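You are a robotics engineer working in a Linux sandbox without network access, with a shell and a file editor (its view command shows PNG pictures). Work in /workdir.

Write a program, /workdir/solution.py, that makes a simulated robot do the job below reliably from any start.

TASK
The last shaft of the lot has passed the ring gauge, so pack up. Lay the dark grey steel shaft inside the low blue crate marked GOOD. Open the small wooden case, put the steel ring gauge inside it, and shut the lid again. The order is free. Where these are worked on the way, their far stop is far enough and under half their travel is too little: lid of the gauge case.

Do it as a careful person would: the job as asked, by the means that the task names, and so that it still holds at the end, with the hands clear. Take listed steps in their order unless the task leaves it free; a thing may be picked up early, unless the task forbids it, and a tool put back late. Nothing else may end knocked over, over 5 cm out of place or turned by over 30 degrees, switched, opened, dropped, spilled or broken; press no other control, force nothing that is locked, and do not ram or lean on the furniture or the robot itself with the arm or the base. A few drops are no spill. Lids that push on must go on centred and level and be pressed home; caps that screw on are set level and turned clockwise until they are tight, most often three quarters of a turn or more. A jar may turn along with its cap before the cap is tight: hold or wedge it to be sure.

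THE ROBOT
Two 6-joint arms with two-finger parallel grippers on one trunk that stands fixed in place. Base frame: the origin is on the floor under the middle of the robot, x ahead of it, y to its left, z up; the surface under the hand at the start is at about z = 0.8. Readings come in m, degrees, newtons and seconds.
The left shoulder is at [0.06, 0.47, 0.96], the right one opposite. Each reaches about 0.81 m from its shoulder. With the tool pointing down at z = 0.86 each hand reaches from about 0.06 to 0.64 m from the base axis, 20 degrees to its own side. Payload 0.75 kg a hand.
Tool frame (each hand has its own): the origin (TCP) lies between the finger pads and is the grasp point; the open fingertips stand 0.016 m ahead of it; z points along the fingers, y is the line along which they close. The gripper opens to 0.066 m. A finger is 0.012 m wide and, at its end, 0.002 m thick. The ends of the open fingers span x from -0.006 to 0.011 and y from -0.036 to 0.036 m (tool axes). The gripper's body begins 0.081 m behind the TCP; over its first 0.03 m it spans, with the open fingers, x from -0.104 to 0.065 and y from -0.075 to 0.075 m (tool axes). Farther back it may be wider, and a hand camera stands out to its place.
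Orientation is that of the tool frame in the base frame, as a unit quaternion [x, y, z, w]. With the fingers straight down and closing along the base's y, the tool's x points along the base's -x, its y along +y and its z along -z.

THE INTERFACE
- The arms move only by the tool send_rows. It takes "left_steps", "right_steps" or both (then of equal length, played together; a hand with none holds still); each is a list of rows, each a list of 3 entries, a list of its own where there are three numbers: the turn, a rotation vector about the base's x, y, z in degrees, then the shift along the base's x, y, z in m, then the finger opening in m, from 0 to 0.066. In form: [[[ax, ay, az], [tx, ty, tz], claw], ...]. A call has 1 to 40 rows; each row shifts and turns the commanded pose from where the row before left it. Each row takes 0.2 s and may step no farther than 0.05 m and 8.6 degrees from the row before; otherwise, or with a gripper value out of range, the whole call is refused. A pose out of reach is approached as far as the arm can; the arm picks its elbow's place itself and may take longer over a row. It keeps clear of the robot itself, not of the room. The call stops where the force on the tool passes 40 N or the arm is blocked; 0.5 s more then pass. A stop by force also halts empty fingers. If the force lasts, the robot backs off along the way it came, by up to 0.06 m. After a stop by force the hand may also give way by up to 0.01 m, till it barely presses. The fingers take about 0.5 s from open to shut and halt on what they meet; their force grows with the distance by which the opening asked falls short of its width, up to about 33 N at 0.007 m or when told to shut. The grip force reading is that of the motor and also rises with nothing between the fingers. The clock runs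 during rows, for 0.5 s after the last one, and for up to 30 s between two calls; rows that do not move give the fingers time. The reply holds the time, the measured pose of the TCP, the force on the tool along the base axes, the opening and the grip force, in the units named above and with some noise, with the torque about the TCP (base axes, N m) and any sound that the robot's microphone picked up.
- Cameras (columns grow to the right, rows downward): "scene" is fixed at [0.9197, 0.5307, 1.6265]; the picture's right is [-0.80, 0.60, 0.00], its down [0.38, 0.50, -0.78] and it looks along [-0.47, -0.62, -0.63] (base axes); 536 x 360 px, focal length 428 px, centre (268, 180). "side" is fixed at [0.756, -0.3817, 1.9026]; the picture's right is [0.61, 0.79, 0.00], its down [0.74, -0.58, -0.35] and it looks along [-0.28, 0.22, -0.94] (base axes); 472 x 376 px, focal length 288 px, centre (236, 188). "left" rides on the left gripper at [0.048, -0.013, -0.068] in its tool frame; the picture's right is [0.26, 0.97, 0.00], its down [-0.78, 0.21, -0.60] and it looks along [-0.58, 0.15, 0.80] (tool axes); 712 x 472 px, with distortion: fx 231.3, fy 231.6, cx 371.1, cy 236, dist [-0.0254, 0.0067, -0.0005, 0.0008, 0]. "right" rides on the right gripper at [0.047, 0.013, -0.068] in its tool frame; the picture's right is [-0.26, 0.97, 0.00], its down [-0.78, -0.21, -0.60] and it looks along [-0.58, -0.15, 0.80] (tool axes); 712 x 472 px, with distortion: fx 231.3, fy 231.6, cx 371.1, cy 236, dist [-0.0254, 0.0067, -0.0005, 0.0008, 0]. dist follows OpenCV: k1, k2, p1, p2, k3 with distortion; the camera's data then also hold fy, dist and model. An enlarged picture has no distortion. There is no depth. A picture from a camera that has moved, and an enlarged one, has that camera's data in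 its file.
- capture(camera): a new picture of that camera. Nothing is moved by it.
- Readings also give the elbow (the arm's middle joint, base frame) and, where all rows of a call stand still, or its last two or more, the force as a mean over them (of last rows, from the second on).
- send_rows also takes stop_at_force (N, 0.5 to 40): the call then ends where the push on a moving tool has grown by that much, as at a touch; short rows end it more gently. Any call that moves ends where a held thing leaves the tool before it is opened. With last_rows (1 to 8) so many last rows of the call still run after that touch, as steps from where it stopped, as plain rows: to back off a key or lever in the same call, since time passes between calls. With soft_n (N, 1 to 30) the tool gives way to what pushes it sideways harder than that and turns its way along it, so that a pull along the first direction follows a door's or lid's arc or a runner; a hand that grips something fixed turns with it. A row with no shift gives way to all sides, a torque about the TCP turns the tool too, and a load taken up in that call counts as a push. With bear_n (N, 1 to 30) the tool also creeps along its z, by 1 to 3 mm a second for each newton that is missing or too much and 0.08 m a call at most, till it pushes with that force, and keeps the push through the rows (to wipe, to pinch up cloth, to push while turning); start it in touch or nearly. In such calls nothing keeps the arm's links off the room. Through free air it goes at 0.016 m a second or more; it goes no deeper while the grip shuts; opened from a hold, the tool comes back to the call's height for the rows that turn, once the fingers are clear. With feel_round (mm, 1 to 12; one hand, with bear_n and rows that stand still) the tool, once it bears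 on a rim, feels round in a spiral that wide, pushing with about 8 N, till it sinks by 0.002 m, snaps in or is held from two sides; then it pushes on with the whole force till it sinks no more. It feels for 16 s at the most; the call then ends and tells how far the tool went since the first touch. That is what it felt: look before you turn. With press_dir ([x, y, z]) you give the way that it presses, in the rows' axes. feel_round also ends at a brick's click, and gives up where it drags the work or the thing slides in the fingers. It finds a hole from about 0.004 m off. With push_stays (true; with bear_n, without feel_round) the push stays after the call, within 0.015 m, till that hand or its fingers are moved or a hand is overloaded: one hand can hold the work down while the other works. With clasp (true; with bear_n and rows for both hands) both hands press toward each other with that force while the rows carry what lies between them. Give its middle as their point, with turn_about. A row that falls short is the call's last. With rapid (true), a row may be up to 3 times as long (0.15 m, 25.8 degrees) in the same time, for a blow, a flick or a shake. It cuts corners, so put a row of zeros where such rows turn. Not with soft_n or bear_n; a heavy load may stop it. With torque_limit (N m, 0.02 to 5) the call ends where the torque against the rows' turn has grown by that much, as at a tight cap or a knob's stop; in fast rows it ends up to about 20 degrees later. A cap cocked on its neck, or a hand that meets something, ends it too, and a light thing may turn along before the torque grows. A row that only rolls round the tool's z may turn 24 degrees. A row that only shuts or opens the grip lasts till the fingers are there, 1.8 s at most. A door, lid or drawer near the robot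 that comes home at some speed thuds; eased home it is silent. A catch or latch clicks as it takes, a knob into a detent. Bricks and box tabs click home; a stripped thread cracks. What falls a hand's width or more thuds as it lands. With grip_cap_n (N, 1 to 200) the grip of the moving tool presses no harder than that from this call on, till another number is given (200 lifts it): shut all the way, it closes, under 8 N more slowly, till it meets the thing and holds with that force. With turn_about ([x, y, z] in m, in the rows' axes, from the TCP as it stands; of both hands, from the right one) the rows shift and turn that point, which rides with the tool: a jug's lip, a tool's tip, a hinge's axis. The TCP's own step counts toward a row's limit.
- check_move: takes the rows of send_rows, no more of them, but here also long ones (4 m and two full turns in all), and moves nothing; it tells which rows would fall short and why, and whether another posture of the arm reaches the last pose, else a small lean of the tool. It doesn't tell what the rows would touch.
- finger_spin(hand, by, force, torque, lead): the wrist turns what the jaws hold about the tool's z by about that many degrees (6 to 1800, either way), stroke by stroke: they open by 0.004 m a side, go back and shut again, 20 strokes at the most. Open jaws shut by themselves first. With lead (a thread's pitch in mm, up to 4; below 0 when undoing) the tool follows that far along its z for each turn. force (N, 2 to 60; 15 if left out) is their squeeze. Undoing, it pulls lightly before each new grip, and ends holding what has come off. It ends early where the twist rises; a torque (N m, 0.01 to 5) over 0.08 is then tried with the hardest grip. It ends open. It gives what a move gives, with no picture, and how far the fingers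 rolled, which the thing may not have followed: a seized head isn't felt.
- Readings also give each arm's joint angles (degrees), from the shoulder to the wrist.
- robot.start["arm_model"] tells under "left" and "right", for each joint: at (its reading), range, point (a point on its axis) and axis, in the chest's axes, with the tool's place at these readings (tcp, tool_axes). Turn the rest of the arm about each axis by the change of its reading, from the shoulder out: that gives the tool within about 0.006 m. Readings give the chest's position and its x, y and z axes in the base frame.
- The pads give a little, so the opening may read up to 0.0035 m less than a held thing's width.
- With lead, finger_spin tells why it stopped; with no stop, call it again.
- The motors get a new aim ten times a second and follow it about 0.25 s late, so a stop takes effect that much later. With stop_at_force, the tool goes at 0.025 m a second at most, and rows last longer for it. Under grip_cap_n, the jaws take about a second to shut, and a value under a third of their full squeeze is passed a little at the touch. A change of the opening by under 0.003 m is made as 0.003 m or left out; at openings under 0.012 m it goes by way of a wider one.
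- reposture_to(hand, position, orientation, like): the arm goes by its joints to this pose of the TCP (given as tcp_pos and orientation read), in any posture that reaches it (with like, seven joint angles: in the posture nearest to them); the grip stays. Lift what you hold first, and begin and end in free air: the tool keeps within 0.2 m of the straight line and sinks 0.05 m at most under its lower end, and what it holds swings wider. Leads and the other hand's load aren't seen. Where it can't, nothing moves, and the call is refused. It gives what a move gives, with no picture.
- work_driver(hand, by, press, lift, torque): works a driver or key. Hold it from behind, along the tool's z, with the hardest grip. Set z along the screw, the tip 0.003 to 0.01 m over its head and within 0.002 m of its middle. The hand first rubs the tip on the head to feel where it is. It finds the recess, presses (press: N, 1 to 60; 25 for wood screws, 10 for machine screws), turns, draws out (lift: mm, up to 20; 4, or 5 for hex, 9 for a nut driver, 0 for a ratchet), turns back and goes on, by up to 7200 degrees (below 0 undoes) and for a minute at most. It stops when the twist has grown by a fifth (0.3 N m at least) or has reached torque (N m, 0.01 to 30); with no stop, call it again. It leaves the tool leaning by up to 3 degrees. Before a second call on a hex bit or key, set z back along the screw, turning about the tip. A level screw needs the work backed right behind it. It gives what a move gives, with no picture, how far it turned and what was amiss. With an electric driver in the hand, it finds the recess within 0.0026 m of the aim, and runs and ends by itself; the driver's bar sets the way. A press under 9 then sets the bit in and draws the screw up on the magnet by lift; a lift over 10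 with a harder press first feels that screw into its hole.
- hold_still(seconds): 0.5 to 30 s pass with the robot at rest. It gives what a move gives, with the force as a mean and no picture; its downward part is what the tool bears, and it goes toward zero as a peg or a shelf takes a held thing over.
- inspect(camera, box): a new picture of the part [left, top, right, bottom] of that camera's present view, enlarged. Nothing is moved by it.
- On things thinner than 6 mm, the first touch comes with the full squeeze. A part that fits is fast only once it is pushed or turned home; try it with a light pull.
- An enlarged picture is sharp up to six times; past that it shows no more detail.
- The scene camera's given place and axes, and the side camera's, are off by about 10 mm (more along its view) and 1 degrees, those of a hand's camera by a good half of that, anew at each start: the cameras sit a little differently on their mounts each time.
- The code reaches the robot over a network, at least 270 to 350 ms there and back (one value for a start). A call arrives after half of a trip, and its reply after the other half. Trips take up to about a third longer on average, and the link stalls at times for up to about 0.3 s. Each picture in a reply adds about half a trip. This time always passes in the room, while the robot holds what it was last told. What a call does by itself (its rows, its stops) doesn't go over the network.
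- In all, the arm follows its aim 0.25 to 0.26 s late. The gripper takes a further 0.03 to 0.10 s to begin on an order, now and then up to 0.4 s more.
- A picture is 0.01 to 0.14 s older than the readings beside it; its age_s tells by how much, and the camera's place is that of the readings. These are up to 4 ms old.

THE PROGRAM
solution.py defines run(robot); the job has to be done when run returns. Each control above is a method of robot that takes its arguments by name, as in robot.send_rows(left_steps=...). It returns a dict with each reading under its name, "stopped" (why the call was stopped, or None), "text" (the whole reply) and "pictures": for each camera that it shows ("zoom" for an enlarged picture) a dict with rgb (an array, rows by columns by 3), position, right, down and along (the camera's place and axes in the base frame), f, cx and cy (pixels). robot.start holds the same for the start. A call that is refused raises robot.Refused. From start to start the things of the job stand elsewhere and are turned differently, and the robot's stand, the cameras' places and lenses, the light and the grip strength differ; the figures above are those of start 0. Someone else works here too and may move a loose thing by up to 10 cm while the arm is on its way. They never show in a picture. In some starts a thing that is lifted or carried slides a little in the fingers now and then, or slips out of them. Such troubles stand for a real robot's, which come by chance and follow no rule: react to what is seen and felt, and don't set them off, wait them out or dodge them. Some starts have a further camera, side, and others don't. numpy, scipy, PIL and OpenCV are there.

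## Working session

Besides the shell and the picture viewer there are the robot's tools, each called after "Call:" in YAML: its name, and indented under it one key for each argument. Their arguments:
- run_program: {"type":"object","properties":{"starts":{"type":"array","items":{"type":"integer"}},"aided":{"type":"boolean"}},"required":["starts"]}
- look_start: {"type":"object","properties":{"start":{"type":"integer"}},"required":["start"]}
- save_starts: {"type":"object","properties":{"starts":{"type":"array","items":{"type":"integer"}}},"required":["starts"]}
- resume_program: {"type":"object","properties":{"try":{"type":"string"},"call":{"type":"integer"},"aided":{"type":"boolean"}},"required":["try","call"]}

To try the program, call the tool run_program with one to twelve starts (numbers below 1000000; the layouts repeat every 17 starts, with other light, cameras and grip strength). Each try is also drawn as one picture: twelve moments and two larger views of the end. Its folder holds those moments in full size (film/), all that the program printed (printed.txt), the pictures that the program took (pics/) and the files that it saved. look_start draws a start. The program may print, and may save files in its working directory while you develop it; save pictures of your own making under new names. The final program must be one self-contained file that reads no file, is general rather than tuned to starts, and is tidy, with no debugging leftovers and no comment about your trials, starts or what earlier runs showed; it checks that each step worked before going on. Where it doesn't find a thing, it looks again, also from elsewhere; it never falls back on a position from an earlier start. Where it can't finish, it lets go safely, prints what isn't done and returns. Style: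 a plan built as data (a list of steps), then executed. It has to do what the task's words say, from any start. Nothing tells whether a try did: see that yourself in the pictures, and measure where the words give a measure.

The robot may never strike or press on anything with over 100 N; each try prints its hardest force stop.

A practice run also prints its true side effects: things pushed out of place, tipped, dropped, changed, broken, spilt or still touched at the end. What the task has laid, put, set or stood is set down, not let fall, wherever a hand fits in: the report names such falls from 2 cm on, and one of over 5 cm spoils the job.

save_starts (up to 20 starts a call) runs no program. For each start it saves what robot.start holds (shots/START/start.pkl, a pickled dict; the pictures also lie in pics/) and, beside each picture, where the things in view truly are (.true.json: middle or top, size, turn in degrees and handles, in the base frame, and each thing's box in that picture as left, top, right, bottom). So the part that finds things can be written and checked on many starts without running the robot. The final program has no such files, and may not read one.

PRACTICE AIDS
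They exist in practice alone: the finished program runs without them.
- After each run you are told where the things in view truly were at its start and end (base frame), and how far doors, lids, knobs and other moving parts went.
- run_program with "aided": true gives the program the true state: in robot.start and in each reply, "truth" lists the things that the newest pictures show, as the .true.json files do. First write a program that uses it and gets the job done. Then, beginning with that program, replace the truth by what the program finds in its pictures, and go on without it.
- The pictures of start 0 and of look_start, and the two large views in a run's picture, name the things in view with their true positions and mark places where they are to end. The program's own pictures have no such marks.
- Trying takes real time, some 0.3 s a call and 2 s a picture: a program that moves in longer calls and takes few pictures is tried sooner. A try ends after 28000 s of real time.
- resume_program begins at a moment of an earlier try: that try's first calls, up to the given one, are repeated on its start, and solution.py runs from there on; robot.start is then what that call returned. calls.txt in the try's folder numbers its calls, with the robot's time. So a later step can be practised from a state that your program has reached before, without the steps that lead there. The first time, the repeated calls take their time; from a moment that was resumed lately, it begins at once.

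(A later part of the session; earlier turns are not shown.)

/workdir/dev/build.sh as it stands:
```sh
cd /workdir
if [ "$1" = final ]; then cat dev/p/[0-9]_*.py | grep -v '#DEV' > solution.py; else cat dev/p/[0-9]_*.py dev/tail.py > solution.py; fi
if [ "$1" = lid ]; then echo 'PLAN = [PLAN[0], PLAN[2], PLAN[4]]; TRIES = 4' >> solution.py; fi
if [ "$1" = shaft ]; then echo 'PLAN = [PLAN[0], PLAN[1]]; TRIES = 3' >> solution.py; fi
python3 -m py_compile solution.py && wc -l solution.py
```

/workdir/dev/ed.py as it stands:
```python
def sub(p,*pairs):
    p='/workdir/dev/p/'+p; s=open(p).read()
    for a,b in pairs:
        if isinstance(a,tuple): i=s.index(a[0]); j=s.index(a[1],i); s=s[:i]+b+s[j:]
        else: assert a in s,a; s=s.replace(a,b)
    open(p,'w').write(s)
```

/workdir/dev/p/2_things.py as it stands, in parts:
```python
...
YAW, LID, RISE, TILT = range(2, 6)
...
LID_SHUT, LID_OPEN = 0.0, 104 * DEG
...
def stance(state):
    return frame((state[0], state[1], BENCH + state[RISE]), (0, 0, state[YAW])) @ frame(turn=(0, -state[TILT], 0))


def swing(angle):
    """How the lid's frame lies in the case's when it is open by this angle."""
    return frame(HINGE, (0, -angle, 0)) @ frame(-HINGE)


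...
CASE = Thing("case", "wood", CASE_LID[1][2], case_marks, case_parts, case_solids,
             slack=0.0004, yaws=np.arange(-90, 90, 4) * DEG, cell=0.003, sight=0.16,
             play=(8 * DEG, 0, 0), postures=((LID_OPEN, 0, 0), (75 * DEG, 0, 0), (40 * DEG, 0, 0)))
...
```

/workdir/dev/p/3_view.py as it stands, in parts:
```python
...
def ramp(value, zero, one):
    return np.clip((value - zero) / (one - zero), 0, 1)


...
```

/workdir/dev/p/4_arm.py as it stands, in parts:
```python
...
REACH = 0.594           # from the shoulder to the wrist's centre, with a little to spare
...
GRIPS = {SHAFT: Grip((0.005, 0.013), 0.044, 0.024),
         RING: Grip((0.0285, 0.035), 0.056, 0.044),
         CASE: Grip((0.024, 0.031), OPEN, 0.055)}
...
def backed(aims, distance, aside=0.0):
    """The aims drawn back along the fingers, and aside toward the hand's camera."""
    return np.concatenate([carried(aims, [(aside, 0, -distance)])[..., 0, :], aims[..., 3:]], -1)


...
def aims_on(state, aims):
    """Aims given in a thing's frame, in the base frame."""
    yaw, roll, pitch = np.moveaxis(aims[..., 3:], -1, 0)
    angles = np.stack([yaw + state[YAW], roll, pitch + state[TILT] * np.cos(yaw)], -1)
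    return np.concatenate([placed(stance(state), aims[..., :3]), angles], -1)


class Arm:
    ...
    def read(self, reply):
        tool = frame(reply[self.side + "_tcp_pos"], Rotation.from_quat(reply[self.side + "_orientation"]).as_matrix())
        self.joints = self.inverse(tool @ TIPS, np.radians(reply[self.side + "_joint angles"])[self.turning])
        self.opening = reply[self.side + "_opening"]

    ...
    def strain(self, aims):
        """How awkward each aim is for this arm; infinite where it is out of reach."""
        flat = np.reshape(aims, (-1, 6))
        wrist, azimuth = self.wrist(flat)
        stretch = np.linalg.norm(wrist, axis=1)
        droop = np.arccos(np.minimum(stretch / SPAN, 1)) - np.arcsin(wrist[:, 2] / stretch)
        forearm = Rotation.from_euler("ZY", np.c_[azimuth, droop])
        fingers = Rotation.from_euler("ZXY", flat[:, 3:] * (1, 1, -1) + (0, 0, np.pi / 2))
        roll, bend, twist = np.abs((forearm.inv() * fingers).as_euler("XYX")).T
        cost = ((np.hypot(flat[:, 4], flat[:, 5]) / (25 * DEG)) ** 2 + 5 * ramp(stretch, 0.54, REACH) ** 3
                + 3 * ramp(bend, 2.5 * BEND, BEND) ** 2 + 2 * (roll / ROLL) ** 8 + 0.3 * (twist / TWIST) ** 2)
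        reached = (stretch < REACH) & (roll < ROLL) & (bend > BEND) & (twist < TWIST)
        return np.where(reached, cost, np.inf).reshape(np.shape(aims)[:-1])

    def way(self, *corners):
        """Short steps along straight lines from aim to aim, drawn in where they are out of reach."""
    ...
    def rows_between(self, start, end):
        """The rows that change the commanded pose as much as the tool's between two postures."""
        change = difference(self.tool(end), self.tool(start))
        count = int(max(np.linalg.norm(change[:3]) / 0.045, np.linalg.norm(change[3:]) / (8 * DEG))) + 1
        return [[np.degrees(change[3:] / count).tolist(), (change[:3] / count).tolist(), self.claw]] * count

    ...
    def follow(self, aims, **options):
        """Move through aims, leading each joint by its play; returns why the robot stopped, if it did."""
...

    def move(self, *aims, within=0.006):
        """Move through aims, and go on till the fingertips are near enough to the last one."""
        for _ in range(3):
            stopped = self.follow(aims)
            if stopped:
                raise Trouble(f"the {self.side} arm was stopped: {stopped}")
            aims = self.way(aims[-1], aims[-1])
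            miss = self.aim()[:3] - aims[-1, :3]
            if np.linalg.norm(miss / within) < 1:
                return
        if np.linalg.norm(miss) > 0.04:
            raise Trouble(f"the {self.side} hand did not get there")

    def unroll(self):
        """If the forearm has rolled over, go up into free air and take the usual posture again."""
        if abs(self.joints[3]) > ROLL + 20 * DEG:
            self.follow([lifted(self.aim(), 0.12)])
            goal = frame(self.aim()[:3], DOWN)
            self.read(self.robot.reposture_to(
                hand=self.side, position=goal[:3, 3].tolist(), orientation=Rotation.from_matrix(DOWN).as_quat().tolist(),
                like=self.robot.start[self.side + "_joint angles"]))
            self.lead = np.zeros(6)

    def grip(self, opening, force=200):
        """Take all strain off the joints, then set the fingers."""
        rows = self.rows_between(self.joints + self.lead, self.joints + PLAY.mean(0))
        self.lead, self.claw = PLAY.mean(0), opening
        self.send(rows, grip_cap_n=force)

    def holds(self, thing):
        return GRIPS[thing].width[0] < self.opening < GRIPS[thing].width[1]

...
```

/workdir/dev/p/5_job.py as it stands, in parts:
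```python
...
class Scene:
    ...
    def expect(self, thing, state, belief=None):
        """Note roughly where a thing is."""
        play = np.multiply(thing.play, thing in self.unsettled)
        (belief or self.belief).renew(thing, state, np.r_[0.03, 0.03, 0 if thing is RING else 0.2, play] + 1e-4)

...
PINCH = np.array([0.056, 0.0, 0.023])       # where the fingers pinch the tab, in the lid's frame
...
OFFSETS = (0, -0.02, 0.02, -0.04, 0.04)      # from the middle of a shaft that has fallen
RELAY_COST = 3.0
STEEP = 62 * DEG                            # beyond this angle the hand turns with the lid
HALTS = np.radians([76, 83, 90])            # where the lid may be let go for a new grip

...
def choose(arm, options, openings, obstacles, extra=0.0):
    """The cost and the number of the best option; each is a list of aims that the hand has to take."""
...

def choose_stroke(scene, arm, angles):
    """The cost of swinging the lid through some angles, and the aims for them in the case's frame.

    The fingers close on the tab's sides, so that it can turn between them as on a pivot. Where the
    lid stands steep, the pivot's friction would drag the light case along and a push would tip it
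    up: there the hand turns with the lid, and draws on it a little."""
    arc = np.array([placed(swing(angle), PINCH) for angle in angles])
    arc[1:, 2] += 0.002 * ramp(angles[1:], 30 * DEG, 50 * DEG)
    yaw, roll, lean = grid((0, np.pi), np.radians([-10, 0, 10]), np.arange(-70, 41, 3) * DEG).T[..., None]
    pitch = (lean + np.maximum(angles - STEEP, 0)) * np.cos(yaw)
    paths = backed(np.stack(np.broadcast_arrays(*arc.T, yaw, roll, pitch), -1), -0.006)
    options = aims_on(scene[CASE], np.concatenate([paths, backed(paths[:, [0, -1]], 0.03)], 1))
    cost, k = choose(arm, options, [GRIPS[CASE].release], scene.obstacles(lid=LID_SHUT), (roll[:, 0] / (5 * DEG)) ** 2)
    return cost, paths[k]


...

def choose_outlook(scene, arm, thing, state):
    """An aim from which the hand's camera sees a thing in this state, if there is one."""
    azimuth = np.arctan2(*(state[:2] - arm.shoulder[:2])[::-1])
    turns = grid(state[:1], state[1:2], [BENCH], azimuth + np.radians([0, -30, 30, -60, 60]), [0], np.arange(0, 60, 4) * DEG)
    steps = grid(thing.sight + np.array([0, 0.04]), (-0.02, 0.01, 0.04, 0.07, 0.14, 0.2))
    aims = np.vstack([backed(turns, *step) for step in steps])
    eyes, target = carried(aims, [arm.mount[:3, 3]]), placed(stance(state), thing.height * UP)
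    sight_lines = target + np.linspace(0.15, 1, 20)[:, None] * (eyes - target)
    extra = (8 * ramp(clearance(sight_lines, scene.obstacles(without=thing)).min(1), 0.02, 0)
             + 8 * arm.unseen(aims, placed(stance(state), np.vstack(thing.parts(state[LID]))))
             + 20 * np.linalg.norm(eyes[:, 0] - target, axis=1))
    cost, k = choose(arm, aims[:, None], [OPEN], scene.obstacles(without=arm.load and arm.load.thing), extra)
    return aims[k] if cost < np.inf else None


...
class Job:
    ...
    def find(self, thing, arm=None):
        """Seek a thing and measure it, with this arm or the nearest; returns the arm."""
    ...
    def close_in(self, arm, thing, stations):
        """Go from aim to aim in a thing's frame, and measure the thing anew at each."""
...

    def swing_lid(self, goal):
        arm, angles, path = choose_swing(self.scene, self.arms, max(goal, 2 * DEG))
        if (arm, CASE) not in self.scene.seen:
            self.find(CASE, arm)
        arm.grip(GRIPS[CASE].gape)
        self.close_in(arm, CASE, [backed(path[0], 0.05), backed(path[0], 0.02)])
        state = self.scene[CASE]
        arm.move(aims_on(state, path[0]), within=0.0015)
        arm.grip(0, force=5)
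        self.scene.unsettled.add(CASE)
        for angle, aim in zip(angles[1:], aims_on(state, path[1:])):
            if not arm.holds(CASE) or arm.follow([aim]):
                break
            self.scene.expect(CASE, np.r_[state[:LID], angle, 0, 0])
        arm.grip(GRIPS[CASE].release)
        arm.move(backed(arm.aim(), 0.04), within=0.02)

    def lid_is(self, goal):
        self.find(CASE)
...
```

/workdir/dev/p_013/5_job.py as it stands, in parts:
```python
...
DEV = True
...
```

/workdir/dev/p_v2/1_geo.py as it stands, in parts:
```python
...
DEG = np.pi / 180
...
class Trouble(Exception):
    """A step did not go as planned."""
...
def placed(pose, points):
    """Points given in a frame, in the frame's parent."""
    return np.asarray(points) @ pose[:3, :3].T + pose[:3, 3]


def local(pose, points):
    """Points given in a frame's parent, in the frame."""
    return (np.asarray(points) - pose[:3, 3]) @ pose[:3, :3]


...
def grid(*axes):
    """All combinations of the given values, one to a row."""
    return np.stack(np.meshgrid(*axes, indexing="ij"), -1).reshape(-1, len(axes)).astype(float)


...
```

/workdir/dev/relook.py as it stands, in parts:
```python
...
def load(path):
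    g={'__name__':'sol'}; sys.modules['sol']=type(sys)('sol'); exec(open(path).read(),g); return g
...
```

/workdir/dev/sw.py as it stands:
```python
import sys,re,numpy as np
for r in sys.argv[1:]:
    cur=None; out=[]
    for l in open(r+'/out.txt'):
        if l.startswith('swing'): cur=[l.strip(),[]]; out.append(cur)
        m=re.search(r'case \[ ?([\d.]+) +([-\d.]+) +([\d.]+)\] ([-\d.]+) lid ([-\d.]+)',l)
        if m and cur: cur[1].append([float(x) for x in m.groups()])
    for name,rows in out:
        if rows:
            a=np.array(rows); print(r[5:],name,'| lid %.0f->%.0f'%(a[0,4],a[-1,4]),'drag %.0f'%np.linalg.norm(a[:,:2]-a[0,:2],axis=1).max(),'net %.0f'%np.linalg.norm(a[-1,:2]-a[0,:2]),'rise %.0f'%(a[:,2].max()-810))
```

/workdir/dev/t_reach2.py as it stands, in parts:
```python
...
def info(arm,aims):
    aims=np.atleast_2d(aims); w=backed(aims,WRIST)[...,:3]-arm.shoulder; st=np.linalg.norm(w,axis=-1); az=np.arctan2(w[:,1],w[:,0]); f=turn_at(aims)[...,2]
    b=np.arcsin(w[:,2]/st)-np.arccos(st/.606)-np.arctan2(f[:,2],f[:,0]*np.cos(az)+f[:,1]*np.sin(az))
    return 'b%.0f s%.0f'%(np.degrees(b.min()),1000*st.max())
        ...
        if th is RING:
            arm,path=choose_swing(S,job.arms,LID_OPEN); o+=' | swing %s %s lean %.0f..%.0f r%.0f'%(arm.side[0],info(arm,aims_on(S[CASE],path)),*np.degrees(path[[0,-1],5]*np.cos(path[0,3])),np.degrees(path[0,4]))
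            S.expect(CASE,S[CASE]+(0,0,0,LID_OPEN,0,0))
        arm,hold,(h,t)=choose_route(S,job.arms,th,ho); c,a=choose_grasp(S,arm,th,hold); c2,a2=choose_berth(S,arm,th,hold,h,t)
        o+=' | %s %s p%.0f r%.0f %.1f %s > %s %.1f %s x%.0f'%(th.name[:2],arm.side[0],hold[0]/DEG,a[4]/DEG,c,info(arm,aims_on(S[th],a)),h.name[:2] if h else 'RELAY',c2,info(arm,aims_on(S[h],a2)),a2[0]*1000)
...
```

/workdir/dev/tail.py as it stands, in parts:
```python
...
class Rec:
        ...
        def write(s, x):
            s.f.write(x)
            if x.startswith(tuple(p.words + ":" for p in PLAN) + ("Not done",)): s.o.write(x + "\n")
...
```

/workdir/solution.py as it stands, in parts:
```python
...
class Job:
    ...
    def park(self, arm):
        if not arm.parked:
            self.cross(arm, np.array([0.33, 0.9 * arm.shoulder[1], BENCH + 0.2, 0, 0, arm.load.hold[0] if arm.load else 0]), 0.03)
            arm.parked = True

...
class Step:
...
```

```bash
cd /workdir; export OMP_NUM_THREADS=1 OPENBLAS_NUM_THREADS=1; python3 - <<'E'
exec(open('/workdir/dev/ed.py').read())
sub('5_job.py',
(("def choose_stroke(scene, arm, angles):","def choose_outlook"),'''def stroke(state, end, attitude, pinch=PINCH):
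    """The lid's angles from a state to an end, and the aims in the case's frame that hold its tab there.

    The fingers close on the tab's sides, so that it can turn between them as on a pivot. Where the
    lid stands steep, the pivot's friction would drag the light case along, so the hand turns with
    the lid. A push along the lid would tip the case up, so the hand draws on it a little."""
    start, (yaw, roll, lean) = np.clip(state[LID], LID_SHUT, LID_OPEN), attitude
    angles = np.linspace(start, end, int(abs(end - start) / (13 * DEG)) + 2)
    arc = np.array([placed(swing(angle), pinch) for angle in angles])
    arc[1:, 2] += 0.0015 * ramp(angles[1:], 30 * DEG, 50 * DEG)
    if end < start:
        arc[1:, 0] += 0.007 * ramp(angles[1:], 80 * DEG, 55 * DEG) * ramp(angles[1:], 5 * DEG, 30 * DEG)
    pitch = (lean + np.maximum(angles - STEEP, 0)) * np.cos(yaw)
    return angles, backed(np.stack(np.broadcast_arrays(*arc.T, yaw, roll, pitch), -1), -PINCH_DEPTH)


def choose_swing(scene, arms, goal):
    """The arm that swings the lid toward a goal, the angle to which it takes it, and its attitude.

    The stroke ends at a halt on the way if the wrist cannot turn with the lid so far in one go."""
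    state, obstacles, strokes = scene[CASE], scene.obstacles(lid=LID_SHUT), []
    halts = [halt for halt in HALTS if min(state[LID], goal) + 8 * DEG < halt < max(state[LID], goal) - 8 * DEG]
    attitudes = grid((0, np.pi), np.radians([-10, 0, 10]), np.arange(-70, 41, 3) * DEG)
    for arm, end in product(arms, [goal, *halts]):
        paths = stroke(state, end, attitudes.T[..., None])[1]
        options = aims_on(state, np.concatenate([paths, backed(paths[:, [0, -1]], 0.03)], 1))
        rest = 2 * (end != goal) + abs(max(goal, STEEP) - max(end, STEEP)) / (10 * DEG)
        cost, k = choose(arm, options, [GRIPS[CASE].release], obstacles, rest + (attitudes[:, 1] / (5 * DEG)) ** 2)
        strokes.append((cost, arm, end, attitudes[k]))
    cost, *choice = min(strokes, key=cost_of)
    print("swing %.1f" % cost, choice[0].side, np.degrees([state[LID], choice[1]]), np.degrees(choice[2]))  #DEV
    if cost == np.inf:
        raise Trouble("the lid is out of reach")
    return choice


'''),
("""RELAY_COST = 3.0
""","""RELAY_COST = 3.0
PINCH_DEPTH = 0.006                         # how far the fingertips reach past that point
"""),
(("    def swing_lid(self, goal):","        arm.grip(GRIPS[CASE].release)\n"),'''    def swing_lid(self, goal):
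        arm, end, attitude = choose_swing(self.scene, self.arms, max(goal, 2 * DEG))
        if (arm, CASE) not in self.scene.seen:
            self.find(CASE, arm)
        arm.grip(GRIPS[CASE].gape)
        first = stroke(self.scene[CASE], end, attitude)[1][0]
        self.close_in(arm, CASE, [backed(first, 0.05), backed(first, 0.02)])
        state = self.scene[CASE]
        angles, path = stroke(state, end, attitude)
        arm.move(aims_on(state, path[0]), within=0.0015)
        arm.grip(0, force=5)
        self.scene.unsettled.add(CASE)
        pinch = local(stance(state) @ swing(angles[0]), backed(arm.aim(), PINCH_DEPTH)[:3])
        for angle, aim in zip(angles[1:], aims_on(state, stroke(state, end, attitude, pinch)[1][1:])):
            if not arm.holds(CASE) or arm.follow([aim]):
                break
            self.scene.expect(CASE, np.r_[state[:LID], angle, 0, 0])
'''))
E
bash dev/build.sh lid; grep -i "sound\|thud" runs/024_start218/printed.txt runs/024_start218/calls.txt | head -3; python3 - <<'E'
import pickle
st,log=pickle.load(open('/workdir/runs/024_start218/log.pkl','rb'))
for i in (50,51): print(log[i][2]['text'][:900]); print(log[i][2].keys())
E
```

```text
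1460 solution.py
time_s: 104.3
left_tcp_pos: [0.4024, 0.1086, 0.8948]
left_orientation: [-0.049, 0.898, 0.022, 0.437]
left_contact_force: [-0.5, 3.9, -1.0]
left_wrist_torque: [-0.2, 0.05, -0.32]
left_opening: 0.0022
left_grasp_force: 0.0
left_joint angles: [63.8, 26.1, 0.0, 102.1, -66.7, 53.5, 113.5]
left_elbow: [0.1422, 0.3039, 1.2031]
right_tcp_pos: [0.3286, -0.417, 1.0263]
right_orientation: [0.01, 1.0, 0.024, 0.012]
right_contact_force: [0.4, -0.8, 0.7]
right_wrist_torque: [-0.03, 0.25, 0.05]
right_opening: 0.066
right_grasp_force: 0.1
right_joint angles: [9.4, -16.9, 0.0, 114.3, 2.5, 80.8, 10.1]
right_elbow: [0.0299, -0.4751, 1.264]
left joints allow a turn about the tool's z of: [290.0, -60.0]
chest position: [0.0001, -0.0001, 0.96]
chest axes: [[1.0, 0.0, 0.0], [0.0, 1.0, 0.0], [0.0, 0.0, 1.0]]
heard: thud
stopped in row 3 (left hand): the held thing left the tool; the commanded pose is now the me
dict_keys(['stopped', 'text', 'time_s', 'left_tcp_pos', 'left_orientation', 'left_contact_force', 'left_wrist_torque', 'left_opening', 'left_grasp_force', 'left_joint angles', 'left_elbow', 'right_tcp_pos', 'right_orientation', 'right_contact_force', 'right_wrist_torque', 'right_opening', 'right_grasp_force', 'right_joint angles', 'right_elbow', "left joints allow a turn about the tool's z of", 'chest position', 'chest axes', 'heard', 'stopped in row 3 (left hand)', 'truth', 'pictures'])
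time_s: 106.0
left_tcp_pos: [0.4021, 0.1086, 0.8948]
left_orientation: [-0.05, 0.898, 0.023, 0.436]
left_contact_force: [-1.6, 2.2, -6.1]
left_wrist_torque: [0.06, -0.09, -0.03]
left_opening: 0.0552
left_grasp_force: 0.1
left_joint angles: [63.8, 26.0, 0.0, 102.0, -66.4, 53.6, 113.2]
left_elbow: [0.1422, 0.3039, 1.2031]
right_tcp_pos: [0.3286, -0.417, 1.0263]
right_orientation: [0.01, 1.0, 0.024, 0.012]
right_contact_force: [0.5, 0.1, 0.6]
right_wrist_torque: [0.0, 0.18, 0.01]
right_opening: 0.066
right_grasp_force: 0.1
right_joint angles: [9.4, -16.9, 0.0, 114.3, 2.5, 80.8, 10.1]
right_elbow: [0.0299, -0.4751, 1.264]
left joints allow a turn about the tool's z of: [290.0, -60.0]
chest position: [0.0001, -0.0001, 0.96]
chest axes: [[1.0, 0.0, 0.0], [0.0, 1.0, 0.0], [0.0, 0.0, 1.0]]
dict_keys(['stopped', 'text', 'time_s', 'left_tcp_pos', 'left_orientation', 'left_contact_force', 'left_wrist_torque', 'left_opening', 'left_grasp_force', 'left_joint angles', 'left_elbow', 'right_tcp_pos', 'right_orientation', 'right_contact_force', 'right_wrist_torque', 'right_opening', 'right_grasp_force', 'right_joint angles', 'right_elbow', "left joints allow a turn about the tool's z of", 'chest position', 'chest axes', 'truth', 'pictures'])
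```

Call:
run_program:
  starts: [209,219,22,218]
  aided: true

```text
start 209: the program ran to its end; ended at 183 s after 99 calls; force stops 0; side effects: none; picture: runs/025_start209/film.png
truly, at the start (base frame, m): dark steel shaft middle [0.329, -0.269, 0.805], turned 32.0 degrees; crate for good shafts top [0.73, -0.32, 0.814], turned -90.0 degrees; lid of the gauge case middle [0.434, 0.073, 0.824], turned to -0.0 degrees (shut 0.0, open 105.0); 10 mm GO ring gauge middle [0.353, -0.147, 0.805], turned -68.0 degrees; gauge case top [0.435, 0.073, 0.806], turned -136.0 degrees; wooden gauge case middle [0.435, 0.073, 0.81], turned -136.0 degrees; dial needle middle [0.564, 0.02, 0.931], turned to -0.1 degrees (shut 0.0, open 576.0); dial arm middle [0.588, 0.016, 0.925], turned to -0.0 degrees (shut 0.0, open 100.0); dial plunger middle [0.575, 0.02, 0.874], slid to -0.0 (shut 0.0, open 0.008)
truly, at the end (base frame, m): dark steel shaft middle [0.329, -0.269, 0.805], turned 32.0 degrees; crate for good shafts top [0.73, -0.32, 0.814], turned -90.0 degrees; lid of the gauge case middle [0.434, 0.069, 0.824], turned to -0.0 degrees (shut 0.0, open 105.0); 10 mm GO ring gauge middle [0.353, -0.147, 0.805], turned -68.0 degrees; gauge case top [0.435, 0.068, 0.806], turned -137.0 degrees; wooden gauge case middle [0.435, 0.068, 0.81], turned -137.0 degrees; dial needle middle [0.564, 0.02, 0.931], turned to -0.1 degrees (shut 0.0, open 576.0); dial arm middle [0.588, 0.016, 0.925], turned to -0.0 degrees (shut 0.0, open 100.0); dial plunger middle [0.575, 0.02, 0.874], slid to -0.0 (shut 0.0, open 0.008); reject crate middle [0.62, -0.64, 0.837], turned -90.0 degrees; sliding jaw of the caliper middle [0.775, 0.096, 0.805], slid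 to 0.02 (shut 0.0, open 0.13); vernier caliper middle [0.765, 0.052, 0.804], turned -90.0 degrees
truly, parts that move: lid of the gauge case turns from 0 (shut) to 105 (open) degrees: -0 at the start, -0 to 105 on the way, -0 at the end; dial needle turns from 0 (shut) to 576 (open) degrees: -0.1 at the start, -0.1 to -0.1 on the way, -0.1 at the end; dial arm turns from 0 (shut) to 100 (open) degrees: -0 at the start, -0 to -0 on the way, -0 at the end; dial plunger slides from 0 (shut) to 8 (open) mm: -0 at the start, -0 to -0 on the way, -0 at the end; sliding jaw of the caliper slides from 0 (shut) to 130 (open) mm: 20 at the start, 20 to 20 on the way, 20 at the end

start 219: the program ran to its end; ended at 153 s after 82 calls; force stops 0; side effects: none; picture: runs/025_start219/film.png
truly, at the start (base frame, m): dark steel shaft middle [0.395, -0.095, 0.805], turned -72.0 degrees; crate for good shafts top [0.73, -0.32, 0.814], turned -90.0 degrees; lid of the gauge case middle [0.453, 0.189, 0.824], turned to -0.0 degrees (shut 0.0, open 105.0); 10 mm GO ring gauge middle [0.309, -0.001, 0.805], turned 10.0 degrees; gauge case top [0.454, 0.189, 0.806], turned -124.0 degrees; dial needle middle [0.564, 0.02, 0.931], turned to -0.1 degrees (shut 0.0, open 576.0); wooden gauge case middle [0.454, 0.189, 0.81], turned -124.0 degrees; dial arm middle [0.588, 0.016, 0.925], turned to -0.0 degrees (shut 0.0, open 100.0); dial plunger middle [0.575, 0.02, 0.874], slid to -0.0 (shut 0.0, open 0.008)
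truly, at the end (base frame, m): dark steel shaft middle [0.395, -0.095, 0.805], turned -72.0 degrees; crate for good shafts top [0.73, -0.32, 0.814], turned -90.0 degrees; lid of the gauge case middle [0.453, 0.189, 0.824], turned to -0.0 degrees (shut 0.0, open 105.0); 10 mm GO ring gauge middle [0.309, -0.001, 0.805], turned 10.0 degrees; gauge case top [0.453, 0.189, 0.806], turned -123.0 degrees; wooden gauge case middle [0.453, 0.189, 0.81], turned -123.0 degrees; dial needle middle [0.564, 0.02, 0.931], turned to -0.1 degrees (shut 0.0, open 576.0); dial arm middle [0.588, 0.016, 0.925], turned to -0.0 degrees (shut 0.0, open 100.0); dial plunger middle [0.575, 0.02, 0.874], slid to -0.0 (shut 0.0, open 0.008); sliding jaw of the caliper middle [0.775, 0.096, 0.805], slid to 0.02 (shut 0.0, open 0.13); steel shaft middle [0.651, 0.444, 0.805], turned -180.0 degrees; vernier caliper middle [0.765, 0.052, 0.804], turned -90.0 degrees; steel shaft middle [0.659, 0.454, 0.805], turned -180.0 degrees; red-marked steel shaft middle [0.662, 0.465, 0.805], turned -180.0 degrees; steel shaft middle [0.647, 0.475, 0.805], turned 180.0 degrees; steel shaft middle [0.662, 0.486, 0.805], turned -180.0 degrees
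truly, parts that move: lid of the gauge case turns from 0 (shut) to 105 (open) degrees: -0 at the start, -0 to 105 on the way, -0 at the end; dial needle turns from 0 (shut) to 576 (open) degrees: -0.1 at the start, -0.1 to -0.1 on the way, -0.1 at the end; dial arm turns from 0 (shut) to 100 (open) degrees: -0 at the start, -0 to -0 on the way, -0 at the end; dial plunger slides from 0 (shut) to 8 (open) mm: -0 at the start, -0 to -0 on the way, -0 at the end; right bench drawer slides from 0 (shut) to 340 (open) mm: 0 at the start, 0 to 0 on the way, 0 at the end; sliding jaw of the caliper slides from 0 (shut) to 130 (open) mm: 20 at the start, 20 to 20 on the way, 20 at the end

start 22: the program ran to its end; ended at 185 s after 99 calls; force stops 2, the hardest at 40 N; side effects: none; picture: runs/025_start22/film.png
truly, at the start (base frame, m): dark steel shaft middle [0.329, -0.269, 0.805], turned 32.0 degrees; crate for good shafts top [0.73, -0.32, 0.814], turned -90.0 degrees; lid of the gauge case middle [0.434, 0.073, 0.824], turned to -0.0 degrees (shut 0.0, open 105.0); 10 mm GO ring gauge middle [0.353, -0.147, 0.805], turned -68.0 degrees; gauge case top [0.435, 0.073, 0.806], turned -136.0 degrees; wooden gauge case middle [0.435, 0.073, 0.81], turned -136.0 degrees; dial needle middle [0.564, 0.02, 0.931], turned to -0.1 degrees (shut 0.0, open 576.0); dial arm middle [0.588, 0.016, 0.925], turned to -0.0 degrees (shut 0.0, open 100.0); dial plunger middle [0.575, 0.02, 0.874], slid to -0.0 (shut 0.0, open 0.008)
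truly, at the end (base frame, m): dark steel shaft middle [0.329, -0.269, 0.805], turned 32.0 degrees; crate for good shafts top [0.73, -0.32, 0.814], turned -90.0 degrees; lid of the gauge case middle [0.434, 0.071, 0.824], turned to -0.0 degrees (shut 0.0, open 105.0); 10 mm GO ring gauge middle [0.353, -0.147, 0.805], turned -68.0 degrees; gauge case top [0.434, 0.071, 0.806], turned -135.0 degrees; wooden gauge case middle [0.434, 0.071, 0.81], turned -135.0 degrees; dial arm middle [0.588, 0.016, 0.925], turned to -0.0 degrees (shut 0.0, open 100.0); sliding jaw of the caliper middle [0.775, 0.096, 0.805], slid to 0.02 (shut 0.0, open 0.13); vernier caliper middle [0.765, 0.052, 0.804], turned -90.0 degrees; reject crate middle [0.62, -0.64, 0.837], turned -90.0 degrees; steel shaft middle [0.651, 0.444, 0.805], turned 180.0 degrees
truly, parts that move: lid of the gauge case turns from 0 (shut) to 105 (open) degrees: -0 at the start, -0 to 105 on the way, -0 at the end; dial needle turns from 0 (shut) to 576 (open) degrees: -0.1 at the start, -0.1 to -0.1 on the way, -0.1 at the end; dial arm turns from 0 (shut) to 100 (open) degrees: -0 at the start, -0 to -0 on the way, -0 at the end; dial plunger slides from 0 (shut) to 8 (open) mm: -0 at the start, -0 to -0 on the way, -0 at the end; right bench drawer slides from 0 (shut) to 340 (open) mm: 0 at the start, 0 to 0 on the way, 0 at the end; sliding jaw of the caliper slides from 0 (shut) to 130 (open) mm: 20 at the start, 20 to 20 on the way, 20 at the end
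shut the case: the left arm was stopped: stopped in row 3 (left hand): the force on the tool passed its limit at 40 N (the readings are from after the stop); the commanded pose is now the measured one
shut the case: the left arm was stopped: stopped in row 2 (left hand): the force on the tool passed its limit at 40 N (the readings are from after the stop); the commanded pose is now the measured one

start 218: the program ran to its end; ended at 111 s after 56 calls; force stops 0; side effects: none; picture: runs/025_start218/film.png
truly, at the start (base frame, m): dark steel shaft middle [0.31, -0.173, 0.805], turned 90.0 degrees; crate for good shafts top [0.741, -0.258, 0.814], turned 86.0 degrees; lid of the gauge case middle [0.444, 0.122, 0.824], turned to -0.0 degrees (shut 0.0, open 105.0); 10 mm GO ring gauge middle [0.447, -0.109, 0.805], turned 99.0 degrees; gauge case top [0.445, 0.122, 0.806], turned -82.0 degrees; wooden gauge case middle [0.445, 0.122, 0.81], turned -82.0 degrees; dial needle middle [0.614, 0.07, 0.931], turned to -0.1 degrees (shut 0.0, open 576.0); dial arm middle [0.638, 0.066, 0.925], turned to -0.0 degrees (shut 0.0, open 100.0); dial plunger middle [0.625, 0.07, 0.874], slid to -0.0 (shut 0.0, open 0.008); steel shaft middle [0.566, -0.247, 0.819], turned 86.0 degrees; steel shaft middle [0.577, -0.248, 0.819], turned 86.0 degrees; steel shaft middle [0.587, -0.248, 0.819], turned 86.0 degrees
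truly, at the end (base frame, m): dark steel shaft middle [0.31, -0.173, 0.805], turned 90.0 degrees; crate for good shafts top [0.741, -0.258, 0.814], turned 86.0 degrees; lid of the gauge case middle [0.444, 0.116, 0.824], turned to -0.0 degrees (shut 0.0, open 105.0); 10 mm GO ring gauge middle [0.447, -0.109, 0.805], turned 99.0 degrees; gauge case top [0.445, 0.116, 0.806], turned -83.0 degrees; wooden gauge case middle [0.445, 0.116, 0.81], turned -83.0 degrees; dial needle middle [0.614, 0.07, 0.931], turned to -0.1 degrees (shut 0.0, open 576.0); dial arm middle [0.638, 0.066, 0.925], turned to -0.0 degrees (shut 0.0, open 100.0); dial plunger middle [0.625, 0.07, 0.874], slid to -0.0 (shut 0.0, open 0.008); steel shaft middle [0.566, -0.247, 0.819], turned 86.0 degrees; steel shaft middle [0.577, -0.248, 0.819], turned 86.0 degrees; steel shaft middle [0.587, -0.248, 0.819], turned 86.0 degrees; right bench drawer middle [0.443, -0.43, 0.652], slid to 0.0 (shut 0.0, open 0.34); sliding jaw of the caliper middle [0.825, 0.146, 0.805], slid to 0.02 (shut 0.0, open 0.13); vernier caliper middle [0.815, 0.102, 0.804], turned -90.0 degrees; reject crate middle [0.67, -0.59, 0.837], turned -90.0 degrees
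truly, parts that move: lid of the gauge case turns from 0 (shut) to 105 (open) degrees: -0 at the start, -0 to 102 on the way, -0 at the end; dial needle turns from 0 (shut) to 576 (open) degrees: -0.1 at the start, -0.1 to -0.1 on the way, -0.1 at the end; dial arm turns from 0 (shut) to 100 (open) degrees: -0 at the start, -0 to -0 on the way, -0 at the end; dial plunger slides from 0 (shut) to 8 (open) mm: -0 at the start, -0 to -0 on the way, -0 at the end; right bench drawer slides from 0 (shut) to 340 (open) mm: 0 at the start, 0 to 0 on the way, 0 at the end; sliding jaw of the caliper slides from 0 (shut) to 130 (open) mm: 20 at the start, 20 to 20 on the way, 20 at the end
```

```bash
cd /workdir; python3 dev/sw.py runs/025_*; grep -h "WRIST\|!" runs/025_*/out.txt | cut -c1-150
```

```text
025_start209 swing 6.1 left [ 0. 76.] [180.   0. -25.] | lid 11->76 drag 2 net 2 rise 1
025_start209 swing 3.1 left [ 76.6 104. ] [180.   0. -58.] | lid 85->102 drag 3 net 3 rise 1
025_start209 swing 6.5 left [107.8  90. ] [180.   0. -61.] | lid 98->92 drag 1 net 1 rise 1
025_start209 swing 5.2 left [94. 76.] [180.   0. -46.] | lid 83->77 drag 0 net 0 rise 1
025_start209 swing 1.0 left [76.2  2. ] [180.   0. -25.] | lid 62->3 drag 11 net 4 rise 0
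025_start218 swing 4.1 left [  0. 104.] [180.   0. -49.] | lid 9->102 drag 5 net 4 rise 1
025_start218 swing 4.2 left [104.5   2. ] [180.   0. -49.] | lid 89->3 drag 16 net 3 rise 2
025_start219 swing 5.2 left [-0. 90.] [180.   0. -28.] | lid 12->90 drag 2 net 1 rise 0
025_start219 swing 0.8 left [ 91.3 104. ] [180.   0. -52.] | lid 96->102 drag 1 net 1 rise 0
025_start219 swing 5.4 left [107.6  83. ] [180.   0. -49.] | lid 95->87 drag 2 net 2 rise 4
025_start219 swing 1.0 left [86.6  2. ] [180.   0. -25.] | lid 72->4 drag 18 net 4 rise 4
025_start22 swing 6.1 left [-0. 76.] [180.   0. -25.] | lid 12->81 drag 6 net 6 rise 2
025_start22 swing 2.4 left [ 81.4 104. ] [180.   0. -58.] | lid 92->104 drag 2 net 2 rise 1
025_start22 swing 6.5 left [107.5  83. ] [180.   0. -58.] | lid 95->88 drag 1 net 1 rise 2
025_start22 swing 4.0 left [88.  2.] [180.   0. -34.] | lid 77->1 drag 11 net 1 rise 3
```

```bash
cd /workdir; grep -A40 "^STEP shut" runs/025_start22/out.txt | grep -v search | cut -c1-170; python3 - <<'E'
import pickle,glob,numpy as np
rows=[]
for r in glob.glob('runs/019*')+glob.glob('runs/02*'):
    st,log=pickle.load(open(r+'/log.pkl','rb'))
    for n,kw,rep in log:
        if n!='send_rows' or 'stop_at_force' in kw: continue
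        side=next(k for k in kw if k.endswith('_steps'))[:-6]
        rows.append((.606*np.cos(np.radians(rep[side+'_joint angles'][3]+0)/2),np.linalg.norm(rep[side+'_contact_force']),bool(rep['stopped'] and 'force' in rep['stopped'])))
a=np.array(rows)
for lo in np.arange(.5,.6,.01):
    b=a[(a[:,0]>lo)&(a[:,0]<=lo+.01)]
    if len(b): print('%.2f n%d  median %.0f p90 %.0f max %.0f stops %d'%(lo,len(b),*np.percentile(b[:,1],[50,90,100]),b[:,2].sum()))
E
```

```text
STEP shut the case
  t94 c48 l -> [431 113 957 | -76 0 8] e [-0.  -0.9  3.1] F [ 4 -3  7] op 65.7   
M#13_1 l case stay 0.95 at [438.4  81.4] yaw 136.6 lid 107.5 off [5.4 7.4] 1.6 truelid 105.0 dz -0.0
swing 6.5 left [107.5  83. ] [180.   0. -58.]
  grip l (0.066,) op 65.7 gf 0.2 F [-2  1 -2] [431 112 960 | -76 -0 8] 
  t99 c51 l -> [482 40 960 | 317 0 16] e [-2.7  2.8 -4.3] F [-7 10  0] op 65.7   
M#14_1 l case stay 0.86 at [437.   82.6] yaw 136.5 lid 106.9 off [4.  8.6] 1.5 truelid 105.0 dz 1.6
  t101 c53 l -> [487 35 931 | 317 0 16] e [ 0.8  1.8 -3.1] F [-22  22  -6] op 65.7   
M#15_1 l case stay 0.86 at [436.8  82.7] yaw 136.5 lid 106.4 off [3.8 8.7] 1.5 truelid 105.0 dz -0.2
  t103 c55 l -> [490 32 912 | 316 0 16] e [-1.5 -3.8  6.2] F [ 6 -5  7] op 65.7   
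  t104 c56 l -> [490 32 912 | -44 0 16] e [ 2.6  1.  -1.2] F [-23  23  -6] op 65.7   
  t106 c57 l -> [490 32 912 | -44 0 16] e [-0.5 -1.2 -2.6] F [ 24 -25   4] op 65.7   
  grip l (0,) op 27.7 gf 4.5 F [-8  8  0] [491 32 908 | -43 -0 16] 
  t111 c59 l -> [479 43 913 | 316 0 27] e [-0.7  0.2 -1.1] F [ 20 -20   0] op 28.1  case [434.  73. 811.] -135.0 lid 94.7 
   MOVED gauge case [431.  75. 812.] -> [434.  72. 812.] yaw -135.0 -135.0 t 113.0
  t113 c60 l -> [466 55 914 | 316 0 37] e [-0.3 -2.1  2.7] F [ 15 -17  -2] op 27.7  case [434.  72. 812.] -135.0 lid 87.6 
  grip l (0.055,) op 54.8 gf 0.0 F [ 3 -3 -4] [467 54 916 | -44 0 37] 
  t116 c62 l -> [449 71 948 | -44 0 37] e [0.5 1.  3.5] F [ 13 -14  -2] op 54.8   
  t120 c63 l -> [432 103 959 | -76 0 4] e [-0.4 -0.8  0.4] F [-19  18  -8] op 54.8   
  grip l (0.066,) op 65.7 gf 0.0 F [-3  3 -3] [431 102 959 | -76 -0 4] 
M#16_1 l case stay 0.93 at [438.7  79.9] yaw 135.8 lid 88.1 off [4.7 8.9] 0.8 truelid 87.0 dz -0.4
swing 4.1 left [88.1  2. ] [180.   0. -34.]
  grip l (0.066,) op 65.7 gf 0.1 F [-2  1 -3] [432 102 959 | -76 0 5] 
  t126 c67 l -> [466 53 965 | 316 0 8] e [-0.6 -1.  -2.1] F [-24  26 -10] op 65.7   
M#17_1 l case stay 0.87 at [439.1  79.7] yaw 135.7 lid 87.5 off [5.1 8.7] 0.7 truelid 87.0 dz -0.9
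  t128 c69 l -> [470 50 935 | 316 0 8] e [ 1.   2.7 -5.1] F [-3  5 -2] op 65.7   STOP stopped in row 3 (left hand): the force on the tool passed its limit at 40 N (the re
shut the case: the left arm was stopped: stopped in row 3 (left hand): the force on the tool passed its limit at 40 N (the readings are from after the stop); the commande
  grip l (0.066,) op 65.7 gf 0.2 F [-16  16  -9] [471 52 936 | -44 0 8] 
  t131 c71 l -> [471 52 986 | -44 0 8] e [-6.4  7.  -1.4] F [ 0  0 -9] op 65.7   
  t134 c72 l -> [431 111 957 | -76 0 8] e [-2.2  2.8 -1. ] F [ 10 -10   6] op 65.7   
M#18_1 l case free 0.94 at [438.9  79.9] yaw 135.8 lid 88.0 off [4.9 8.9] 0.8 truelid 87.0 dz 0.6
M#18_2 l case free 0.94 at [438.8  79.8] yaw 135.8 lid 88.0 off [4.8 8.8] 0.8 truelid 87.0 dz 0.6
M#18_3 l case free 0.56 at [439.3  80.2] yaw 135.8 lid 0.1 off [5.3 9.2] 0.8 truelid 87.0 dz 1.1
M#18_4 l case free 0.43 at [437.2  43.6] yaw 225.4 lid 108.8 off [  3.2 -27.4] 90.4 truelid 87.0 dz -0.1
M#18_5 l case free 0.94 at [439.   79.8] yaw 135.8 lid 87.9 off [5.  8.8] 0.8 truelid 87.0 dz 0.6
M#18_6 l case free 0.34 at [474.2  81.5] yaw 45.8 lid 36.8 off [40.2 10.5] -89.2 truelid 87.0 dz -0.4
0.50 n210  median 10 p90 26 max 28 stops 0
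0.51 n249  median 13 p90 27 max 30 stops 0
0.52 n250  median 13 p90 27 max 30 stops 0
0.53 n230  median 14 p90 29 max 32 stops 0
0.54 n184  median 16 p90 31 max 35 stops 0
0.55 n137  median 17 p90 33 max 37 stops 0
0.56 n96  median 22 p90 35 max 39 stops 0
0.57 n29  median 25 p90 36 max 38 stops 1
0.58 n24  median 25 p90 37 max 39 stops 2
0.59 n4  median 21 p90 32 max 34 stops 0
```

```bash
cd /workdir; export OMP_NUM_THREADS=1 OPENBLAS_NUM_THREADS=1; python3 - <<'E'
exec(open('/workdir/dev/ed.py').read())
sub('4_arm.py',("5 * ramp(stretch, 0.54, REACH) ** 3","8 * ramp(stretch, 0.54, REACH) ** 2"),
("""        count = int(max(np.linalg.norm(change[:3]) / 0.045, np.linalg.norm(change[3:]) / (8 * DEG))) + 1
""","""        lengths = np.linalg.norm(change[:3]) / 0.045, np.linalg.norm(change[3:]) / (8 * DEG), abs(end - start)[2] / (6 * DEG)
        count = int(max(lengths)) + 1
"""),
(('    def move(self, *aims','    def unroll'),'''    def move(self, *aims, within=0.006):
        """Move through aims, and go on till the fingertips are near enough to the last one.

        A stop right at that aim is let pass: friction alone can bring one on in an outstretched arm."""
        for _ in range(3):
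            stopped = self.follow(aims)
            aims = self.way(aims[-1], aims[-1])
            miss = self.aim()[:3] - aims[-1, :3]
            if stopped or np.linalg.norm(miss / within) < 1:
                break
        if np.linalg.norm(miss) > (0.01 if stopped else 0.04):
            raise Trouble(f"the {self.side} hand did not get there ({stopped or 'out of reach'})")

'''))
s=open('dev/t_reach2.py').read()
a=s.index("            arm,path=choose_swing"); b=s.index("        arm,hold,(h,t)")
s=s[:a]+'''            for goal in (LID_OPEN,2*DEG):
              while abs(S[CASE][LID]-goal)>3*DEG:
                arm,end,att=choose_swing(S,job.arms,goal); o+=' | %s>%.0f %s'%(arm.side[0],end/DEG,info(arm,aims_on(S[CASE],stroke(S[CASE],end,att)[1])))
                S.expect(CASE,np.r_[S[CASE][:3],end,0,0])
            S.expect(CASE,np.r_[S[CASE][:3],LID_OPEN,0,0])
'''+s[b:]
open('dev/t_reach2.py','w').write(s)
E
(python3 dev/t_reach2.py 0 1 2 3 4 5 6 7 8 > /tmp/r1.txt &  python3 dev/t_reach2.py 9 10 11 12 13 14 15 16 > /tmp/r2.txt; wait); cat /tmp/r1.txt /tmp/r2.txt
```

```text
 0 | sh r p10 r0 0.2 b37 s370 > cr 4.5 b38 s552 x-38 | l>104 b38 s509 | l>2 b38 s509 | ri l p20 r0 1.4 b49 s548 > ca 0.7 b29 s339 x0
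 1 | sh r p40 r0 2.7 b55 s499 > cr 6.2 b25 s559 x-27 | l>104 b46 s550 | l>2 b43 s543 | ri l p-10 r0 0.4 b73 s540 > ca 0.2 b69 s491 x7
 2 | sh r p30 r0 2.0 b8 s307 > cr 7.6 b30 s565 x-27 | l>104 b49 s563 | l>2 b48 s565 | ri r p-20 r0 0.7 b65 s528 > ca 2.4 b56 s534 x1
 3 | sh r p20 r0 0.6 b23 s352 > cr 7.5 b37 s569 x-32 | l>104 b42 s520 | l>2 b43 s519 | ri l p40 r0 2.8 b25 s545 > ca 2.6 b35 s371 x-0
 4 | sh r p10 r0 0.2 b39 s385 > cr 4.5 b38 s552 x-38 | l>104 b66 s510 | l>2 b65 s512 | ri r p25 r0 1.0 b39 s522 > ca 1.6 b44 s547 x6
 5 | sh r p10 r0 0.2 b30 s304 > cr 3.6 b36 s540 x-38 | l>76 b20 s544 | l>104 b12 s572 | l>90 b34 s561 | l>76 b37 s553 | l>2 b25 s555 | ri l p40 r0 3.0 b25 s548 > ca 2.4 b21 s440 x-0
 6 | sh r p20 r0 0.6 b24 s366 > cr 2.4 b40 s541 x-38 | l>104 b38 s537 | l>2 b34 s530 | ri l p30 r0 1.8 b37 s546 > ca 2.2 b77 s484 x0
 7 | sh r p25 r0 1.1 b22 s357 > cr 2.7 b41 s548 x-38 | l>104 b52 s541 | l>2 b52 s543 | ri r p15 r0 0.4 b50 s520 > ca 0.8 b54 s541 x7
 8 | sh r p10 r0 0.2 b32 s312 > cr 2.9 b43 s546 x-38 | l>104 b60 s533 | l>2 b59 s535 | ri l p35 r0 2.0 b30 s538 > ca 2.2 b79 s508 x-0
 9 | sh r p10 r0 0.2 b38 s370 > cr 3.6 b36 s540 x-38 | l>104 b59 s558 | l>2 b60 s557 | ri r p15 r0 0.4 b44 s477 > RELAY 4.4 b31 s379 x431
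10 | sh r p10 r0 0.3 b48 s399 > cr 3.6 b36 s540 x-38 | l>104 b24 s534 | l>2 b25 s533 | ri r p15 r0 0.5 b53 s526 > RELAY 1.4 b52 s534 x331
11 | sh r p25 r0 1.1 b18 s368 > cr 8.7 b35 s571 x-32 | l>104 b4 s553 | l>76 b43 s545 | l>2 b43 s544 | ri r p10 r0 0.2 b46 s461 > RELAY 3.6 b57 s530 x330
12 | sh r p40 r0 2.7 b39 s429 > cr 7.4 b27 s567 x-27 | l>104 b77 s550 | l>2 b79 s554 | ri l p30 r0 2.8 b62 s555 > ca 1.7 b76 s538 x-0
13 | sh r p45 r0 3.6 b15 s366 > cr 15.5 b28 s588 x-32 | l>104 b34 s495 | l>2 b34 s497 | ri l p20 r0 0.8 b48 s540 > ca 0.9 b72 s457 x0
14 | sh r p35 r0 2.2 b12 s306 > cr 3.9 b34 s555 x-32 | l>104 b23 s567 | l>2 b23 s567 | ri l p40 r0 4.3 b29 s561 > ca 2.5 b38 s459 x-0
15 | sh r p25 r0 1.1 b45 s466 > cr 2.7 b41 s548 x-38 | l>83 b23 s544 | l>104 b38 s556 | l>76 b26 s556 | l>2 b28 s517 | ri l p15 r0 0.4 b43 s480 > ca 0.5 b37 s425 x7
16 | sh r p25 r0 1.0 b22 s397 > cr 2.7 b41 s548 x-38 | l>104 b54 s546 | l>2 b54 s546 | ri l p20 r0 1.2 b49 s547 > ca 0.7 b44 s439 x0
```

```bash
cd /workdir; bash dev/build.sh; cat >> solution.py <<'E'
def flip(job):
    arm = job.arms[0]; A = lambda *a: np.r_[a[:3], np.radians(a[3:])]
    for aim in (A(.36,.17,.9,-45,0,10), A(.38,.15,.9,-45,15,40), A(.38,.15,.9,-45,15,65), A(.38,.15,.9,-45,3,65), A(.38,.15,.9,-45,-10,65)):
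        arm.follow([aim]); print("J", np.degrees(arm.joints))
    job.park(arm); print("J", np.degrees(arm.joints))
    job.find(CASE, arm)
done = []
PLAN = [PLAN[0], Step("flip", flip, lambda job: done.append(1) or len(done) > 1)]
E
```

```text
1460 solution.py
```

Call:
run_program:
  starts: [2]
  aided: true

```text
start 2: the program ran to its end; ended at 53 s after 19 calls; force stops 0; side effects: none; picture: runs/026_start2/film.png
truly, at the start (base frame, m): dark steel shaft middle [0.39, -0.239, 0.805], turned 15.0 degrees; crate for good shafts top [0.78, -0.32, 0.814], turned -90.0 degrees; lid of the gauge case middle [0.329, 0.037, 0.824], turned to -0.0 degrees (shut 0.0, open 105.0); 10 mm GO ring gauge middle [0.493, -0.163, 0.805], turned -97.0 degrees; gauge case top [0.328, 0.037, 0.806], turned 82.0 degrees; wooden gauge case middle [0.328, 0.037, 0.81], turned 82.0 degrees; dial needle middle [0.614, 0.02, 0.931], turned to -0.1 degrees (shut 0.0, open 576.0); dial arm middle [0.638, 0.016, 0.925], turned to -0.0 degrees (shut 0.0, open 100.0); dial plunger middle [0.625, 0.02, 0.874], slid to -0.0 (shut 0.0, open 0.008)
truly, at the end (base frame, m): dark steel shaft middle [0.39, -0.239, 0.805], turned 15.0 degrees; crate for good shafts top [0.78, -0.32, 0.814], turned -90.0 degrees; lid of the gauge case middle [0.329, 0.037, 0.824], turned to -0.0 degrees (shut 0.0, open 105.0); 10 mm GO ring gauge middle [0.493, -0.163, 0.805], turned -97.0 degrees; gauge case top [0.328, 0.037, 0.806], turned 82.0 degrees; wooden gauge case middle [0.328, 0.037, 0.81], turned 82.0 degrees; dial needle middle [0.614, 0.02, 0.931], turned to -0.1 degrees (shut 0.0, open 576.0); dial plunger middle [0.625, 0.02, 0.874], slid to -0.0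 (shut 0.0, open 0.008); dial arm middle [0.638, 0.016, 0.925], turned to -0.0 degrees (shut 0.0, open 100.0); right bench drawer middle [0.442, -0.48, 0.652], slid to 0.0 (shut 0.0, open 0.34); reject crate middle [0.67, -0.64, 0.837], turned -90.0 degrees
truly, parts that move: lid of the gauge case turns from 0 (shut) to 105 (open) degrees: -0 at the start, -0 to -0 on the way, -0 at the end; dial needle turns from 0 (shut) to 576 (open) degrees: -0.1 at the start, -0.1 to -0.1 on the way, -0.1 at the end; dial arm turns from 0 (shut) to 100 (open) degrees: -0 at the start, -0 to -0 on the way, -0 at the end; dial plunger slides from 0 (shut) to 8 (open) mm: -0 at the start, -0 to -0 on the way, -0 at the end; right bench drawer slides from 0 (shut) to 340 (open) mm: 0 at the start, 0 to 0 on the way, 0 at the end
```

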